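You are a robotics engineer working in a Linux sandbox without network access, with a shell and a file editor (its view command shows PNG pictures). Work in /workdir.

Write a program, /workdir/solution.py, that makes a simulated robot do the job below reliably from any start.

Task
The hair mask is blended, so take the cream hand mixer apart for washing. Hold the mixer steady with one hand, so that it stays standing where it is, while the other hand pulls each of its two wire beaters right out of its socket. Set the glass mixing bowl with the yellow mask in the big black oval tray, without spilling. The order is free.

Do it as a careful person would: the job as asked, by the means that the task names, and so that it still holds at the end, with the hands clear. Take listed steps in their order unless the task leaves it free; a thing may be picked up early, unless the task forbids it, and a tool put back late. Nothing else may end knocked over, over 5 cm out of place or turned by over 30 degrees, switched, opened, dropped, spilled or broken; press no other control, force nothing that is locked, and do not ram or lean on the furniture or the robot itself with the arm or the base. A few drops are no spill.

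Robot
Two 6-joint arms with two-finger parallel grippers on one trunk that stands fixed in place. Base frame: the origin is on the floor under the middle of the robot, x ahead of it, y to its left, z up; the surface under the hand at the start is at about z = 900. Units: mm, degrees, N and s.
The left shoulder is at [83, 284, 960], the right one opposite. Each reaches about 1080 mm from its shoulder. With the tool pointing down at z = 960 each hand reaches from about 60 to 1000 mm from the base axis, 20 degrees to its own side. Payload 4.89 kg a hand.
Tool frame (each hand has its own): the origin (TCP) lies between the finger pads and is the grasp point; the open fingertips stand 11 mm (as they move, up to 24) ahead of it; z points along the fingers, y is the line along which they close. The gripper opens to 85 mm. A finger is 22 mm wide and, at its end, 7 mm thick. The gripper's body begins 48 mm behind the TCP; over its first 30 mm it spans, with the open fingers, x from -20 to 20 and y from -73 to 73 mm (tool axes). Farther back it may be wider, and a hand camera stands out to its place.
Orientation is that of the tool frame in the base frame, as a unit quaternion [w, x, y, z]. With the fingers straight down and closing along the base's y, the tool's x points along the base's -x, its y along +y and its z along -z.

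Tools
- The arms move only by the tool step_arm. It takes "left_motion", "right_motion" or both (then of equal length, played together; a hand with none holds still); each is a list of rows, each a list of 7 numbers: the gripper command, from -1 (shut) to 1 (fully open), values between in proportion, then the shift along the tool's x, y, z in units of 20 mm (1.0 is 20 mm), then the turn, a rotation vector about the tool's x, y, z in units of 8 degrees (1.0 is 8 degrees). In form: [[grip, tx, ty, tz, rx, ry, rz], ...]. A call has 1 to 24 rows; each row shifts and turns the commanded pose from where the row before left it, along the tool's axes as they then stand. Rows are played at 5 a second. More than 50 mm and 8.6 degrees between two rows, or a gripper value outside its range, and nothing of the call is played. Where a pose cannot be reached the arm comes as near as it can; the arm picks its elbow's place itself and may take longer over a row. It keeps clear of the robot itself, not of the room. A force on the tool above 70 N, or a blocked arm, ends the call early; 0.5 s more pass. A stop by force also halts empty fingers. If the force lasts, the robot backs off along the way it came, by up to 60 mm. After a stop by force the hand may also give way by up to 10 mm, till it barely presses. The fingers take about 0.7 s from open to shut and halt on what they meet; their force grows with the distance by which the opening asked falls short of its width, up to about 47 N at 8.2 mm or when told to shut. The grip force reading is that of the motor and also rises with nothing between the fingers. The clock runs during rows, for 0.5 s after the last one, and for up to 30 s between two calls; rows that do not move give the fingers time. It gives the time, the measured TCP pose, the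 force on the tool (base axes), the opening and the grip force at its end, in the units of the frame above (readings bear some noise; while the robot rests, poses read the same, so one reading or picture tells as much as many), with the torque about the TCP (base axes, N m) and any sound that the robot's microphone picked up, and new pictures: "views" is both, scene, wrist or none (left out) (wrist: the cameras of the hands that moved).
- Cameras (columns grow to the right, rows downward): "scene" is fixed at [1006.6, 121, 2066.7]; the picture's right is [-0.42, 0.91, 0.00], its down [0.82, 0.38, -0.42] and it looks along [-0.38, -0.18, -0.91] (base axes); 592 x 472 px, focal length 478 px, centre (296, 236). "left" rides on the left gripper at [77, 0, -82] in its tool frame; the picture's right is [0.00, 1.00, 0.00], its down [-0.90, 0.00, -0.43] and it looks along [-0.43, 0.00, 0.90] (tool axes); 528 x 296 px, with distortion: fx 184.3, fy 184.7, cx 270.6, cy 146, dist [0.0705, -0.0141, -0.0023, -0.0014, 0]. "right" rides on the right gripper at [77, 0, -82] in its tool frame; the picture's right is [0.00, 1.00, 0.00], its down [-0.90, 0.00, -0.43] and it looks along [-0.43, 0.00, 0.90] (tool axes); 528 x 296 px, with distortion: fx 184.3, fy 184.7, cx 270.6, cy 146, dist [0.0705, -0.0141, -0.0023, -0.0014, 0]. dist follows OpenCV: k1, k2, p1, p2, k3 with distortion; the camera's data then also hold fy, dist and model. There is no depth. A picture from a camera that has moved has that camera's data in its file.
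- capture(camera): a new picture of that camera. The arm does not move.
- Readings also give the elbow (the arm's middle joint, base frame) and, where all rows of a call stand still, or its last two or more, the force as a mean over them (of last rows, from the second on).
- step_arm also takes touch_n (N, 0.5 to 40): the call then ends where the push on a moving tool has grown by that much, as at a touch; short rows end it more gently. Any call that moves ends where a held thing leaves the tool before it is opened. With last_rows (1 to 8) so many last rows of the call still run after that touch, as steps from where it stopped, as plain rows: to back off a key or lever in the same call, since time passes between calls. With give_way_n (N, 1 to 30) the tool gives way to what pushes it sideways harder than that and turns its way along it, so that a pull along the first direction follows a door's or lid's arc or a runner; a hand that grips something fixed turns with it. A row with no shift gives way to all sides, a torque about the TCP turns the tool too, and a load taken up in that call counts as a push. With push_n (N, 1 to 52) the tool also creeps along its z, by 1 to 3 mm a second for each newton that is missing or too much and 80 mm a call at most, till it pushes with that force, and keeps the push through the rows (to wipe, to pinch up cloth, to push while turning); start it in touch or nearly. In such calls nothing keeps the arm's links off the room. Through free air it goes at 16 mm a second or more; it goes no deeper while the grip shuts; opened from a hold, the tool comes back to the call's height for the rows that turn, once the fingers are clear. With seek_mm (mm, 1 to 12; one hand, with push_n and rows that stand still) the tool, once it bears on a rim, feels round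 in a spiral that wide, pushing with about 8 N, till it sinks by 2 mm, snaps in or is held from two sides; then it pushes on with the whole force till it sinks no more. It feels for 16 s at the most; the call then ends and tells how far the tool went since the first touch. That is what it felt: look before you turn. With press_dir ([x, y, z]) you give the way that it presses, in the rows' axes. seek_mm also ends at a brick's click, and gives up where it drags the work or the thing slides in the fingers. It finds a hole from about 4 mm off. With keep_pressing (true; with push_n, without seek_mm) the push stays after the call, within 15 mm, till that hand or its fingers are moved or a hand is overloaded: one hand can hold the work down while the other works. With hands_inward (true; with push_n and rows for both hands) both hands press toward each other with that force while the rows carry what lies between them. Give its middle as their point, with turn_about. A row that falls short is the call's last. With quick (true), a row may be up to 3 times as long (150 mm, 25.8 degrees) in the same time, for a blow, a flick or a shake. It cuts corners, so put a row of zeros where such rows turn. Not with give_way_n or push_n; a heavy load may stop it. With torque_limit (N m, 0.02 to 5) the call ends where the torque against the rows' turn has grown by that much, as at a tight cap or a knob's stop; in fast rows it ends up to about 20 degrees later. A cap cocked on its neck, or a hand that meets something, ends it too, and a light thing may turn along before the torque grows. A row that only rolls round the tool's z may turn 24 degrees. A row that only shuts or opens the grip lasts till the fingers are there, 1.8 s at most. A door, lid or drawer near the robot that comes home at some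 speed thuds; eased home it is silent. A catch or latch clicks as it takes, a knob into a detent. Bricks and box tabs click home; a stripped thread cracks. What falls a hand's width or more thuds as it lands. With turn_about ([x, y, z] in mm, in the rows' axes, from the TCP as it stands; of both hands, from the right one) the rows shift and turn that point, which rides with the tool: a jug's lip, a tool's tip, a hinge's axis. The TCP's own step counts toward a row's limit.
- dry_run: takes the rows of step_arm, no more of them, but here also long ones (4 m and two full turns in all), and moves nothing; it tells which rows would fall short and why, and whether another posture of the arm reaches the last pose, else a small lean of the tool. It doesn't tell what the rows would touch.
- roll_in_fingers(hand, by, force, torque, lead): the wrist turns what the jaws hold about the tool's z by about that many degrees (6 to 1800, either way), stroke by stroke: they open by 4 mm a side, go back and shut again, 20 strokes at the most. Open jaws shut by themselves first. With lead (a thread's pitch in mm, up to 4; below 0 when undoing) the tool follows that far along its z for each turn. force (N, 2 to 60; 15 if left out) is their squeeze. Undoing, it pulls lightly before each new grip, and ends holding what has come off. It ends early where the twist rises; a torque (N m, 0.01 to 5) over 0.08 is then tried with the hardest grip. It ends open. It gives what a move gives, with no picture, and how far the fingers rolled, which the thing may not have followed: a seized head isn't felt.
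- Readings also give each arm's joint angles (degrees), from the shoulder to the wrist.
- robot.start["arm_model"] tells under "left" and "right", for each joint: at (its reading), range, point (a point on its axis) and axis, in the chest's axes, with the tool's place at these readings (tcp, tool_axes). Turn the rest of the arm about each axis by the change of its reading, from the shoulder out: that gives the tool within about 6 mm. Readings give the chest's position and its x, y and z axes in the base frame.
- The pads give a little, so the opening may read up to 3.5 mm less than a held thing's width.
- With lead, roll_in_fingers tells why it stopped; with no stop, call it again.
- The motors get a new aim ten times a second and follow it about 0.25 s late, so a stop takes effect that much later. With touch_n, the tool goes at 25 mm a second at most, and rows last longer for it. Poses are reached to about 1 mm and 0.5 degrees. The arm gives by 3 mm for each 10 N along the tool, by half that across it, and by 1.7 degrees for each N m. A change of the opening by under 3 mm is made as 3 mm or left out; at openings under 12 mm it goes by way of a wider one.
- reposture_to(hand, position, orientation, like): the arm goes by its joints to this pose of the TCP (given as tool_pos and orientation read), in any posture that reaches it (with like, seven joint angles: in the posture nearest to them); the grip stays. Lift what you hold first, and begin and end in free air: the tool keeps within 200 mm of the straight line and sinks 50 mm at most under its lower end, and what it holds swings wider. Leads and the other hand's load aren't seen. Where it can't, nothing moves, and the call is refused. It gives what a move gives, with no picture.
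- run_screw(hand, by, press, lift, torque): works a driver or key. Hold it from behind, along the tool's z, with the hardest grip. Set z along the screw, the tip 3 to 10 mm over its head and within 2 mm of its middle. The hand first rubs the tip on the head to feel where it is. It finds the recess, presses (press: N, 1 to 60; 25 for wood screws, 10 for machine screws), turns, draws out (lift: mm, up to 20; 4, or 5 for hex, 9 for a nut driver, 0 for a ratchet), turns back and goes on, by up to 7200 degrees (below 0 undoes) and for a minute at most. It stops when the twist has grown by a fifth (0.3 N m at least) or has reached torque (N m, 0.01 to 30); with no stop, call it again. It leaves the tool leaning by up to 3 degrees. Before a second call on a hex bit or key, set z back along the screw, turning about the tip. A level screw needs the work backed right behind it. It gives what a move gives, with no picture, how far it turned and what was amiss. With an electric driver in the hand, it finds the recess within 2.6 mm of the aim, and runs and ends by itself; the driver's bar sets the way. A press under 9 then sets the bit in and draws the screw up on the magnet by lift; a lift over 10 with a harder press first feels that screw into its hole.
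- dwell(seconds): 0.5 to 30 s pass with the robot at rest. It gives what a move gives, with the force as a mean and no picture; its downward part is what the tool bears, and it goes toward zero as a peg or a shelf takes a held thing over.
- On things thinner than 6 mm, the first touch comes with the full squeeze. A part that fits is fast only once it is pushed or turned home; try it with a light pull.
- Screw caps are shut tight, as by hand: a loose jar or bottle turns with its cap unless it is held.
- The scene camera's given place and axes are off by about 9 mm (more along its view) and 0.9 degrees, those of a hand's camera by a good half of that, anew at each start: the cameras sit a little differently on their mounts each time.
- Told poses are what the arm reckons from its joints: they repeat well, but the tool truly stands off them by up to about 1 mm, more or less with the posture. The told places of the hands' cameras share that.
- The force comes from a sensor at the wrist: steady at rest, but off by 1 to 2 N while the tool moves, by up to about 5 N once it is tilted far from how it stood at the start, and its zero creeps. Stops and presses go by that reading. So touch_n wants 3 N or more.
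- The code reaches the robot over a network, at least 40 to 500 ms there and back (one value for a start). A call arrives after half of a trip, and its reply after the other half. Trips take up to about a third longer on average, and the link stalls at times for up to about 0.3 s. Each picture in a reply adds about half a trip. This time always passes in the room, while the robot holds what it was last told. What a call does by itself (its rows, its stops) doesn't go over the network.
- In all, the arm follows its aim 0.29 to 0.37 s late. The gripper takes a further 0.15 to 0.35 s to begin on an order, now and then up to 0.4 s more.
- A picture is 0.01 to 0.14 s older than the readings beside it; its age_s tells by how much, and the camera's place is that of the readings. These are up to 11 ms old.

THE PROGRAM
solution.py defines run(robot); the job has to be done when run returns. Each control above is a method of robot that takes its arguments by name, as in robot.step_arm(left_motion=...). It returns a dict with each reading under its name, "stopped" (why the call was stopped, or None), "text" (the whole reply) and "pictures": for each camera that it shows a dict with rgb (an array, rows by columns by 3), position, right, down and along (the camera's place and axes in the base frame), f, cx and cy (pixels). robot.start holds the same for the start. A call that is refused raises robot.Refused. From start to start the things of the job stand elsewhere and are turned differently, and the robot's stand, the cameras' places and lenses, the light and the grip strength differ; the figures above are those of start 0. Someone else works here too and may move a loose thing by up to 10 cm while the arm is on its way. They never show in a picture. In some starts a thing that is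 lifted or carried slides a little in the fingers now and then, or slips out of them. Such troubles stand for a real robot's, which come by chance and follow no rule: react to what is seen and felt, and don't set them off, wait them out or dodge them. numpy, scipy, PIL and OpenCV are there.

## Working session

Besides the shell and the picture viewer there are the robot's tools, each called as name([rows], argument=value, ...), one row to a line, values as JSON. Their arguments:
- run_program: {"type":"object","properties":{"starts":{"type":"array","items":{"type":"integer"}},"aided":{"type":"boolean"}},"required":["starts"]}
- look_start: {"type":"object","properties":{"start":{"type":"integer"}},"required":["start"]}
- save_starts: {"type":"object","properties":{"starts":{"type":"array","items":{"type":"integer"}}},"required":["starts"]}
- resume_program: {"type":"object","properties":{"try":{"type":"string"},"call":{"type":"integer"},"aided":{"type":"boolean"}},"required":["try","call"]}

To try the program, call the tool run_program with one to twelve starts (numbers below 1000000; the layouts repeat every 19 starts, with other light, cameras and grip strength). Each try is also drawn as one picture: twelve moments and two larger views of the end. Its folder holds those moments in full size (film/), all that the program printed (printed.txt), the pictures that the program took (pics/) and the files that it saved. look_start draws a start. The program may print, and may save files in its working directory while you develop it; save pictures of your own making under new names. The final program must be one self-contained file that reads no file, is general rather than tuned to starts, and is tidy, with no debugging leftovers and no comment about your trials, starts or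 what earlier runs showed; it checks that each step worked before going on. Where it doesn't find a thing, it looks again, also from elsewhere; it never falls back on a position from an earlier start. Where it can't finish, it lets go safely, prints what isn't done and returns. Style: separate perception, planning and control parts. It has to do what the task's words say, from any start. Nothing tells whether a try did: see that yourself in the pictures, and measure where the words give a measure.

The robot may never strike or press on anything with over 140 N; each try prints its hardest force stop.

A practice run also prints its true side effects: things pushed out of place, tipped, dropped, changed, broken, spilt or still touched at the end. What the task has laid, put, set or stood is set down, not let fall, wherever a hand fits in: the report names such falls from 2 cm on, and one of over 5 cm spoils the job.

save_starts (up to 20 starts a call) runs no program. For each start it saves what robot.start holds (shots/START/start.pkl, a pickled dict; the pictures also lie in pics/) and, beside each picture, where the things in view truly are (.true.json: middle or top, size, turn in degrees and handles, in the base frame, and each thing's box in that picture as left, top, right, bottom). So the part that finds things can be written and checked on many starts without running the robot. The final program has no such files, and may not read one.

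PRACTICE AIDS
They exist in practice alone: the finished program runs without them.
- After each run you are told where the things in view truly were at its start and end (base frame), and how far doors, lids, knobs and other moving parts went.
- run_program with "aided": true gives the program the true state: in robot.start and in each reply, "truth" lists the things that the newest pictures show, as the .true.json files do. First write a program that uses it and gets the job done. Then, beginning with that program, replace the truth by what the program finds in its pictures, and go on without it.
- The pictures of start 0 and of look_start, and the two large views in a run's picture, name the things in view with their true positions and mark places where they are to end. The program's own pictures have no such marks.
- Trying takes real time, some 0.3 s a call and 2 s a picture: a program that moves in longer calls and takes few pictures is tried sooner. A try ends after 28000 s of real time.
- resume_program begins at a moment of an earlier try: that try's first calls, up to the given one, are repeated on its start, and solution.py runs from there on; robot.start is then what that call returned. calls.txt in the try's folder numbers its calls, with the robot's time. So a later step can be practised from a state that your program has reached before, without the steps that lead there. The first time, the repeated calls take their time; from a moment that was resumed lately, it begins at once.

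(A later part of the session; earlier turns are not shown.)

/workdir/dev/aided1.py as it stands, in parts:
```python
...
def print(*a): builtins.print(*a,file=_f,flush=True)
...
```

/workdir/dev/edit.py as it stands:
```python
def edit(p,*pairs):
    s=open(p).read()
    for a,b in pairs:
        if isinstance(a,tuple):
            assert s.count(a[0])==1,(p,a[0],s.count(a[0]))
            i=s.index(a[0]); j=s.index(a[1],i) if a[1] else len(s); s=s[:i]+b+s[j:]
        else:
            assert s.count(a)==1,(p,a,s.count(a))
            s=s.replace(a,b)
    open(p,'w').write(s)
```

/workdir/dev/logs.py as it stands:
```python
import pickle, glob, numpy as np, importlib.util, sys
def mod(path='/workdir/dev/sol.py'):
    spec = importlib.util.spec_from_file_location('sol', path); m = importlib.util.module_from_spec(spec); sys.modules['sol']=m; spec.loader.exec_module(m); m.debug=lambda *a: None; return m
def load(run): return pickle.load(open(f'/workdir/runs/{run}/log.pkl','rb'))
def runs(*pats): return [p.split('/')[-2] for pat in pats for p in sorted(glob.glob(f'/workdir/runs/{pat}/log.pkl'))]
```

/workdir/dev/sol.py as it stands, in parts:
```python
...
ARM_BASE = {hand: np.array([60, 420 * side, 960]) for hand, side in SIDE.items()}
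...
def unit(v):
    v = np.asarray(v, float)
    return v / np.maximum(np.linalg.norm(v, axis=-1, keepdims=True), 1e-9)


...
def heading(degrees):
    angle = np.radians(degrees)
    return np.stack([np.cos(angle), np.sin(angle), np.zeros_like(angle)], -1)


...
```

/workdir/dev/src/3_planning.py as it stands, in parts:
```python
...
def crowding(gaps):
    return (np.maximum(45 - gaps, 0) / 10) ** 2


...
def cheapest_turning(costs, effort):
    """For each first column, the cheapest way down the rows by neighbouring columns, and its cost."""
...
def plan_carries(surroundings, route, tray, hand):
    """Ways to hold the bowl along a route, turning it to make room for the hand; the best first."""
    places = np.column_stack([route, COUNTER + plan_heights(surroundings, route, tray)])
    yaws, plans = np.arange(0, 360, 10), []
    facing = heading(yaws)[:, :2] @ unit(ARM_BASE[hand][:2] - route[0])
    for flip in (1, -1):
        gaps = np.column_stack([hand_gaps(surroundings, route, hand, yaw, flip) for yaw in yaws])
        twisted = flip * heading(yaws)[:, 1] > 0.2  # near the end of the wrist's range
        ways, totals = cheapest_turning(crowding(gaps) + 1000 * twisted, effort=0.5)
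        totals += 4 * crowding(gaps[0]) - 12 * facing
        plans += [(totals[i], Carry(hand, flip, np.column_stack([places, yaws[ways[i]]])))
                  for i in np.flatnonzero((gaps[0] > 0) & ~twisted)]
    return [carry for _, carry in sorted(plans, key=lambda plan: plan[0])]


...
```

View /workdir/runs/017_start5007/film.png

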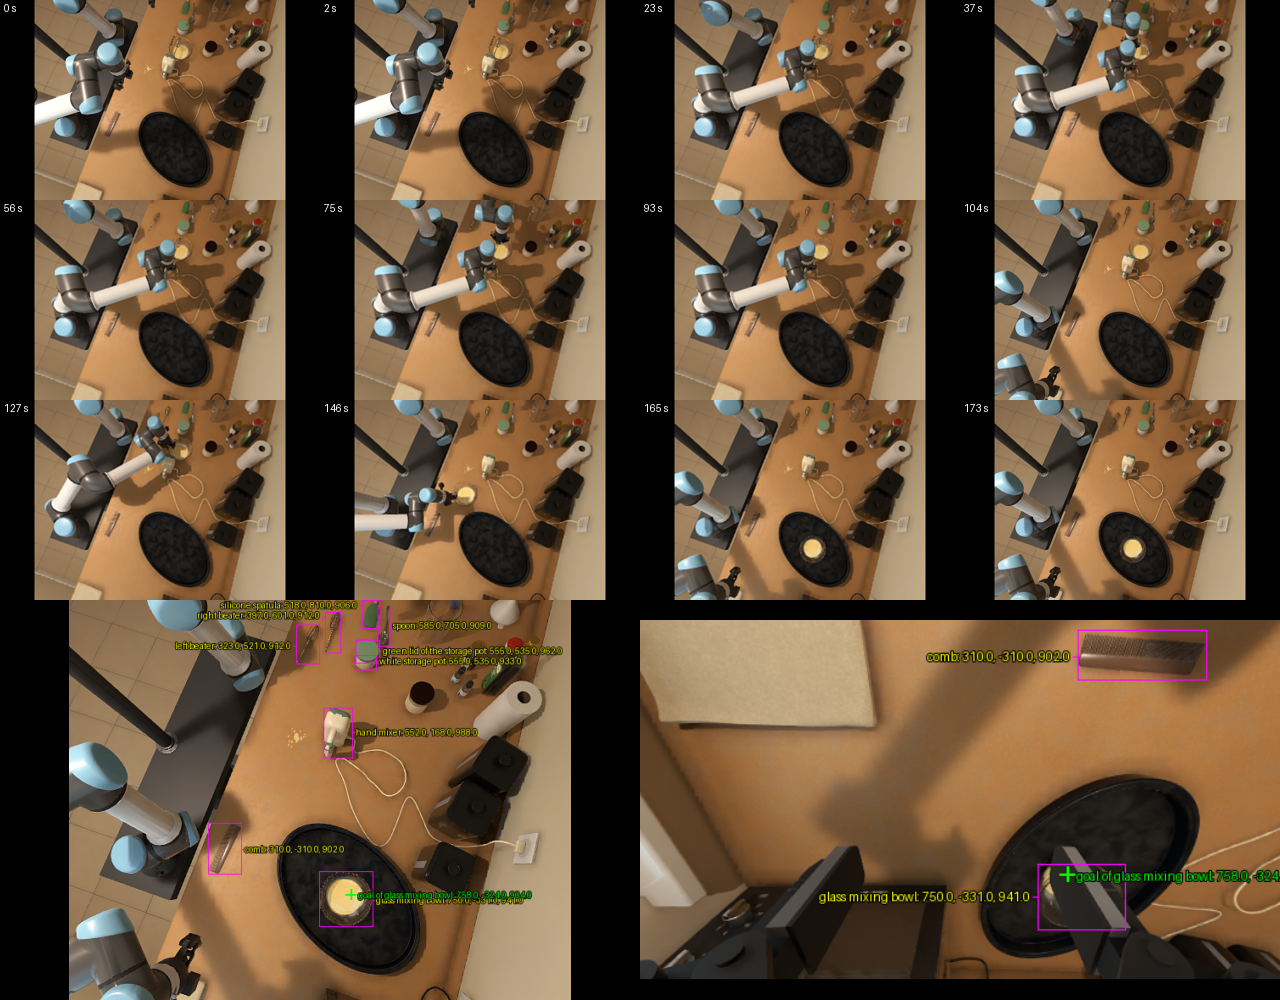

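```bash
cd /workdir/dev && sed -n '/choose_carry/,$p' /workdir/runs/017_start5003/dbg.txt | cut -c1-220; python - <<'E'
from logs import *
L=load('017_start5003')
for i,(n,k,R) in enumerate(L):
    if 'out of reach' in R.get('text',''):
        print(i,n,[l for l in R['text'].split('\n') if 'reach' in l], R.get('right_joint angles'), R.get('left_joint angles'))
E
```

```text
choose_carry (('right', 1, np.float64(190.0)), [([621, 348, 915, 190], 915), ([461, 341, 915, 240], 915), ([380, 208, 915, 240], 915), ([408, 45, 915, 290], 915), ([440, -43, 915, 320], 915), ([638, -258, 919, 320], 954)
gaps [ 34  43  38  37  37  40  44  39  44  44  45  51  53  47  47  47  47  50  47  48  53  47  51  51  65  81 100 101  91  83  79  79  83  91 103 111 125 140 157 167 187 187 187 181] edge 150.0
yaws [190 200 210 220 230 240 240 240 240 240 240 240 240 240 240 240 240 250 260 270 280 290 300 310 320 320 320 320 320 320 320 320 320 320 320 320 320 320 320 320 320 320 320 320]
hand [ 39  41  21  17  26  34  39  62  78 105 107 103 111 129 148 161 165 161 149 149 136  91  67  58  60  48  48  57  77  97 118 130 154 179 205 218 224 204 185 176 159 154 159 165]
   #60 right 13 t 103.0 [472.2, 322.5, 1135.8] F [1.8, -0.5, -0.5] w 85.1 
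   #61 right 1 t 104.7 [472.3, 322.5, 1135.7] F [1.9, -0.7, -0.5] w 36.5 
   #62 capture right
measure_bowl [622.8 348.4 899.5   0. ] [0.67]
   #63 right 5 t 106.6 [519.0, 331.0, 1028.9] F [1.5, -0.4, -0.3] w 36.5 
   #64 capture right
measure_bowl [622.3 347.9 900.4   0. ] [0.63]
   #65 right 7 t 110.5 [545.7, 334.0, 965.7] F [1.7, -0.5, -0.6] w 36.5 
   #66 capture right
   #67 right 1 t 113.2 [545.7, 333.6, 965.9] F [2.0, -0.2, -0.6] w 4.8 
   #68 capture right
   #69 right 3 t 115.5 [542.8, 334.7, 980.9] F [1.7, -0.5, -5.3] w 4.8 
   #70 capture right
measure_slide 0 
   #71 right 14 t 119.1 [421.9, 274.1, 979.6] F [0.7, 0.4, -4.5] w 4.8 
   #72 capture right
measure_slide 2.5 
   #73 right 9 t 121.7 [341.5, 139.3, 981.5] F [0.5, 0.0, -4.6] w 4.8 
   #74 capture right
measure_slide 2.0 
   #75 right 14 t 125.3 [435.5, -28.4, 982.9] F [-1.5, 0.7, -3.8] w 4.8 
   #76 capture right
measure_slide 3.0 
   #77 right 9 t 128.0 [500.9, -93.4, 981.5] F [-2.1, 1.3, -3.7] w 4.8 
   #78 capture right
measure_slide 2.5 
   #79 capture scene
find_tray [ 758.6 -317.4  900.   153.1] [0.59]
   #80 right 16 t 132.2 [697.5, -308.4, 986.7] F [-1.9, 1.3, -3.5] w 4.8 
   #81 capture right
measure_slide 2.0 
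   #82 right 8 t 135.5 [819.8, -367.6, 985.5] F [-2.2, 1.1, -3.6] w 4.8 
   #83 capture right
measure_slide 1.0 
   #84 right 24 t 138.0 [819.9, -368.3, 966.9] F [-1.9, 1.1, -1.3] w 4.8 stopped in row 9 (right hand): the force on the tool changed by as much as was asked; the 
   #85 right 1 t 140.4 [819.9, -368.3, 967.0] F [-2.3, 1.5, 0.6] w 31.9 
   #86 right 7 t 141.7 [839.9, -386.1, 1033.8] F [-1.7, 1.0, 1.2] w 31.9 
   #87 right 5 t 142.6 [838.7, -385.9, 1038.5] F [-1.7, 1.0, 0.6] w 31.9 
   #88 right 5 t 143.5 [838.4, -387.1, 1040.9] F [-2.0, 0.9, 0.8] w 31.9 
   #89 right 5 t 144.4 [837.4, -387.1, 1045.1] F [-1.7, 1.2, 0.7] w 31.9 
   #90 right 14 t 148.0 [418.9, -566.9, 1251.4] F [0.4, 0.5, 0.0] w 85.1 
   #91 capture scene
find_tray [ 759.7 -317.4  900.   152.7] [0.64]
   #92 right 11 t 151.2 [683.4, -325.8, 1207.2] F [0.0, 0.0, 0.2] w 85.1 
   #93 capture right
      cal 0.72 [-3.4  0.9 15.  -0.2 -0.1  0.1]
spot_bowl [ 758. -319.  900.    0.] 
measure_bowl [ 761.3 -317.4  905.4   -0. ] [0.71]
   #94 right 11 t 154.4 [419.1, -569.3, 1250.4] F [0.2, 0.5, -0.4] w 85.1 
   #95 capture scene
spot_mixer [545.6 228.6 900.   91.9] 
86 step_arm ['right hand out of reach, approached as far as the arm can: row 3 (row 3: joint 3 at its end (1 is at the shoulder); short by 38.0 mm and 0.0 degrees)'] [-10.9, 63.9, 0.0, 4.4, 48.5, 78.8, -63.2] [-42.5, -14.5, 0.0, 86.5, 72.0, 90.2, -42.4]
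87 step_arm ['right hand out of reach, approached as far as the arm can: row 1 (row 1: joint 3 at its end (1 is at the shoulder); short by 29.0 mm and 0.0 degrees)'] [-10.9, 64.9, 0.0, 1.7, 46.7, 78.7, -63.2] [-42.5, -14.5, 0.0, 86.5, 72.0, 90.2, -42.4]
88 step_arm ['right hand out of reach, approached as far as the arm can: row 1 (row 1: joint 3 at its end (1 is at the shoulder); short by 33.0 mm and 0.0 degrees)'] [-11.0, 65.0, 0.0, 1.1, 46.4, 78.7, -63.3] [-42.5, -14.5, 0.0, 86.5, 72.0, 90.2, -42.4]
89 step_arm ['right hand out of reach, approached as far as the arm can: row 1 (row 1: joint 3 at its end (1 is at the shoulder); short by 27.0 mm and 0.0 degrees)'] [-11.1, 64.7, 0.0, 1.1, 46.3, 78.7, -63.2] [-42.5, -14.5, 0.0, 86.5, 72.0, 90.2, -42.4]
```

```bash
cd /workdir/dev && cat maps.py; python - <<'E'
import cv2,numpy as np
ims=[cv2.imread(f'/workdir/runs/017_start{n}/maps.png') for n in (5003,5007,40,5004)]
print([i.shape for i in ims])
ims=[i[:,-480:] for i in ims]
cv2.imwrite('/workdir/dev/m.png',np.vstack([np.hstack(ims[:2]),np.hstack(ims[2:])]))
E
```

```text
import sys,cv2,numpy as np,glob
ims=[cv2.imread(f'/workdir/runs/{r}/maps.png') for r in sys.argv[1:]]
w=max(i.shape[1] for i in ims)
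cv2.imwrite('/tmp/a.png',np.vstack([np.pad(i,((0,3),(0,w-i.shape[1]),(0,0))) for i in ims]))
[(300, 1440, 3), (300, 1440, 3), (300, 1440, 3), (300, 1440, 3)]
```

View /workdir/dev/m.png

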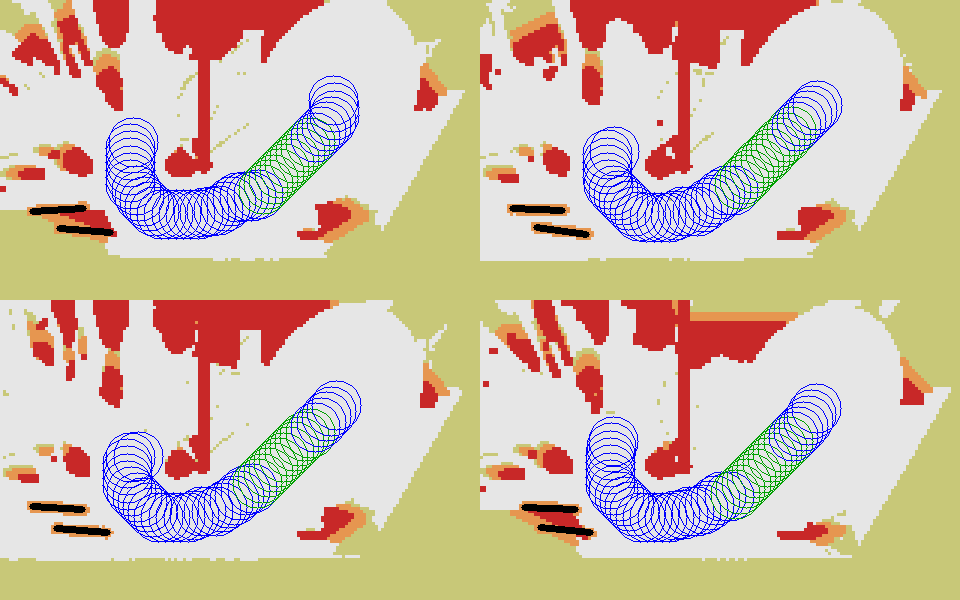

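```bash
cd /workdir/dev && cp -r src src_v4 && python - <<'E'
from edit import edit
edit('src/3_planning.py',
("""    facing = heading(yaws)[:, :2] @ unit(ARM_BASE[hand][:2] - route[0])
""","""    facing = unit(ARM_BASE[hand][:2] - route) @ heading(yaws)[:, :2].T
    stretched = 3 * np.maximum(0.5 - facing, 0)  # the arm reaches across the bowl
"""),
("cheapest_turning(crowding(gaps) + 1000 * twisted, effort=0.5)","cheapest_turning(crowding(gaps) + stretched + 1000 * twisted, effort=0.5)"),
("- 12 * facing\n","- 12 * facing[0]\n"))
E
cat t10.py; ./build.sh; python t10.py 2>&1 | tail -60 | cut -c1-250
```

```text
from logs import *
import sys,time,re
np.set_printoptions(precision=0, suppress=True, linewidth=250)
S=mod()
for r in runs(*sys.argv[1:]):
    L=load(r); w={'left':85,'right':85}
    class R: start=L[0][2]
    S.Eye.calibrate=lambda s,p:None
    sight=S.Sight(R,lambda h:w[h]); T={}
    for i,(n,k,rep) in enumerate(L):
        for t in rep.get('truth',[]): T[t['name']]=np.array(t.get('centre',t.get('top')))
        if n=='capture': sight.read(k['camera'],rep['pictures'][k['camera']])
        if n=='dry_run' and 'right_motion' in k: break
    mixer=np.array([T['hand mixer'][0]-8.5,T['hand mixer'][1]+63,900,90]); bowl=np.append(T['glass mixing bowl'][:2],(900,0)); tray=np.append(T['black tray'][:2],(900,152))
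    laid=[np.array([T[b][0],T[b][1]-62,900,90]) for b in ('left beater','right beater')]
    t0=time.process_time()
    sur=S.Surroundings(sight.overviews,bowl,tray).including(S.mixer_obstacles(mixer)+S.beater_obstacles(laid))
    route=S.plan_route(sur,bowl,tray); cs=S.plan_carries(sur,route,tray,'right'); dt=time.process_time()-t0
    print(r,bowl[:2]-mixer[:2],mixer[0],'t %.1f'%dt,[(c.flip,int(c.poses[0,3])) for c in cs[:7]])
    c=cs[0]; print('   yaw ',c.poses[:22,3],c.poses[-1,3]); print('   hand',np.array([S.hand_gaps(sur,route[i:i+1],'right',c.poses[i,3],c.flip)[0] for i in range(22)]))
```

```bash
cd /workdir/dev && python t10.py '017*' '016*' 2>&1 | tail -60 | cut -c1-200
```

```text
017_start37 [-34. 132.] 546.5 t 0.2 [(1, 220), (1, 210), (1, 230), (1, 200), (1, 190), (1, 180), (1, 170)]
   yaw  [220. 220. 220. 220. 220. 230. 230. 230. 230. 230. 230. 230. 230. 230. 230. 230. 230. 230. 230. 230. 230. 230.] 230.0
   hand [ 58.  73.  78.  64.  53.  73.  68.  66.  69.  88. 108. 129. 151. 175. 183. 180. 188. 170. 152. 136. 120. 101.]
017_start40 [ 26. 103.] 545.5 t 0.2 [(1, 190), (1, 200), (1, 180), (1, 170), (1, 210), (-1, 170), (-1, 160)]
   yaw  [190. 190. 190. 190. 200. 210. 210. 220. 220. 230. 230. 230. 230. 230. 230. 230. 230. 230. 230. 230. 230. 230.] 180.0
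   hand [ 55.  76.  81.  62.  54.  58.  48.  57.  47.  70.  66.  72.  90. 110. 130. 151. 175. 183. 180. 192. 180. 160.]
017_start41 [ 68. 108.] 594.5 t 0.2 [(1, 190), (1, 180), (1, 170), (1, 200), (-1, 160), (-1, 150), (-1, 170)]
   yaw  [190. 190. 190. 190. 190. 190. 190. 190. 190. 200. 200. 210. 210. 210. 210. 210. 210. 210. 210. 210. 210. 210.] 210.0
   hand [ 44.  66.  69.  90.  97.  74.  60.  59.  50.  61.  47.  58.  52.  63.  79.  98. 117. 140. 164. 185. 207. 192.]
017_start5003 [ 76. 118.] 545.5 t 0.2 [(1, 190), (1, 200), (1, 180), (1, 170), (-1, 60), (-1, 160), (-1, 150)]
   yaw  [190. 200. 210. 220. 230. 230. 240. 240. 240. 240. 240. 240. 240. 240. 240. 240. 240. 240. 240. 240. 240. 240.] 170.0
   hand [ 40.  34.  25.  30.  30.  31.  50.  61.  84.  97. 103.  98. 102. 120. 138. 158. 171. 175. 173. 180. 173. 144.]
017_start5004 [ 78. 121.] 544.5 t 0.2 [(1, 190), (1, 200), (1, 180), (1, 210), (-1, 170), (-1, 160), (-1, 150)]
   yaw  [190. 200. 210. 220. 230. 230. 230. 230. 230. 230. 230. 230. 230. 230. 230. 230. 230. 230. 230. 230. 230. 230.] 230.0
   hand [ 40.  37.  32.  35.  30.  48.  48.  63.  89.  83.  77.  74.  73.  91. 111. 131. 152. 175. 189. 201. 189. 170.]
017_start5005 [ 84. 111.] 545.5 t 0.2 [(1, 190), (1, 200), (1, 180), (-1, 160), (-1, 150), (-1, 170), (-1, 60)]
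   yaw  [190. 200. 210. 220. 220. 230. 230. 230. 230. 230. 230. 230. 230. 230. 230. 230. 230. 230. 230. 230. 230. 230.] 200.0
   hand [ 37.  32.  30.  30.  30.  47.  48.  50.  76.  87.  79.  75.  74.  92. 111. 131. 152. 173. 183. 189. 188. 179.]
017_start5007 [ 48. 116.] 543.5 t 0.2 [(1, 190), (1, 200), (1, 180), (1, 170), (1, 210), (-1, 170), (-1, 160)]
   yaw  [190. 190. 190. 190. 200. 210. 210. 220. 220. 230. 230. 230. 230. 230. 230. 230. 230. 230. 230. 230. 230. 230.] 180.0
   hand [ 56.  71.  83.  67.  61.  62.  48.  57.  47.  70.  67.  71.  90. 110. 130. 152. 175. 177. 188. 196. 180. 156.]
017_start5010 [ 34. 127.] 594.5 t 0.2 [(1, 200), (1, 190), (1, 180), (1, 210), (1, 170), (-1, 180), (-1, 170)]
   yaw  [200. 200. 200. 200. 200. 200. 200. 200. 210. 210. 210. 210. 210. 210. 210. 210. 210. 210. 210. 210. 210. 210.] 210.0
   hand [ 51.  72.  86.  88.  76.  70.  61.  54.  60.  51.  47.  62.  78.  96. 116. 137. 161. 184. 206. 192. 173. 155.]
016_start40 [ 26. 103.] 546.5 t 0.2 [(1, 190), (1, 200), (1, 180), (1, 170), (1, 210), (-1, 170), (-1, 160)]
   yaw  [190. 190. 190. 190. 200. 210. 210. 220. 220. 220. 220. 220. 220. 220. 220. 220. 220. 220. 220. 220. 220. 220.] 180.0
   hand [ 55.  76.  81.  59.  53.  59.  46.  58.  50.  45.  43.  54.  73.  94. 116. 138. 163. 187. 194. 202. 187. 166.]
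016_start41 [ 68. 109.] 594.5 t 0.2 [(1, 190), (1, 180), (1, 170), (1, 200), (-1, 160), (-1, 170), (-1, 150)]
   yaw  [190. 190. 190. 190. 190. 190. 190. 190. 190. 200. 200. 210. 210. 210. 210. 210. 210. 210. 210. 210. 210. 210.] 210.0
   hand [ 49.  66.  69.  90. 104.  81.  74.  58.  49.  60.  46.  58.  52.  63.  80.  98. 118. 141. 165. 189. 201. 192.]
016_start5001 [  0. 127.] 545.5 t 0.2 [(1, 210), (1, 200), (1, 190), (1, 180), (1, 220), (1, 170), (1, 230)]
   yaw  [210. 210. 210. 210. 210. 220. 220. 230. 230. 230. 230. 230. 230. 230. 230. 230. 230. 230. 230. 230. 230. 230.] 170.0
   hand [ 52.  74.  82.  63.  52.  61.  50.  71.  67.  66.  85. 104. 125. 146. 169. 191. 180. 188. 171. 146. 124. 101.]
016_start5003 [-102.   99.] 545.5 t 0.2 [(1, 230), (1, 240), (1, 250), (1, 220), (1, 210), (1, 260), (1, 200)]
   yaw  [230. 230. 230. 230. 230. 230. 230. 230. 230. 230. 230. 230. 230. 230. 230. 230. 230. 230. 230. 220. 210. 200.] 170.0
   hand [ 88.  78.  71.  67.  66.  73.  93. 113. 134. 156. 180. 186. 184. 187. 165. 144. 121. 100.  70.  68.  64.  63.]
016_start5004 [ 78. 121.] 544.5 t 0.3 [(1, 190), (1, 200), (1, 180), (1, 210), (1, 170), (-1, 170), (-1, 160)]
   yaw  [190. 200. 210. 220. 220. 230. 230. 230. 230. 230. 230. 230. 230. 230. 230. 230. 230. 230. 230. 230. 230. 230.] 230.0
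   hand [ 44.  41.  38.  37.  30.  48.  48.  63.  89.  83.  77.  74.  73.  91. 111. 131. 153. 175. 192. 189. 189. 172.]
016_start5005 [ 84. 111.] 545.5 t 0.2 [(1, 190), (1, 200), (1, 180), (-1, 160), (-1, 150), (-1, 170), (-1, 60)]
   yaw  [190. 200. 210. 220. 220. 230. 230. 230. 230. 230. 230. 230. 230. 230. 230. 230. 230. 230. 230. 230. 230. 230.] 200.0
   hand [ 37.  32.  30.  30.  35.  47.  48.  48.  72.  87.  79.  75.  74.  92. 111. 131. 152. 173. 183. 189. 188. 179.]
016_start5006 [ 10. 125.] 544.5 t 0.2 [(1, 210), (1, 200), (1, 190), (1, 180), (1, 220), (1, 170), (1, 230)]
   yaw  [210. 210. 210. 210. 210. 220. 220. 230. 230. 230. 230. 230. 230. 230. 230. 230. 230. 230. 230. 230. 230. 230.] 180.0
   hand [ 52.  74.  86.  67.  54.  63.  52.  72.  68.  66.  81. 100. 121. 142. 165. 177. 188. 197. 179. 159. 139. 119.]
016_start5007 [ 48. 117.] 543.5 t 0.2 [(1, 190), (1, 200), (1, 180), (1, 170), (1, 210), (-1, 170), (-1, 160)]
   yaw  [190. 190. 190. 190. 200. 210. 210. 220. 220. 230. 230. 230. 230. 230. 230. 230. 230. 230. 230. 230. 230. 230.] 180.0
   hand [ 58.  71.  75.  68.  60.  61.  52.  59.  49.  71.  67.  68.  86. 106. 127. 148. 171. 186. 184. 196. 178. 153.]
```

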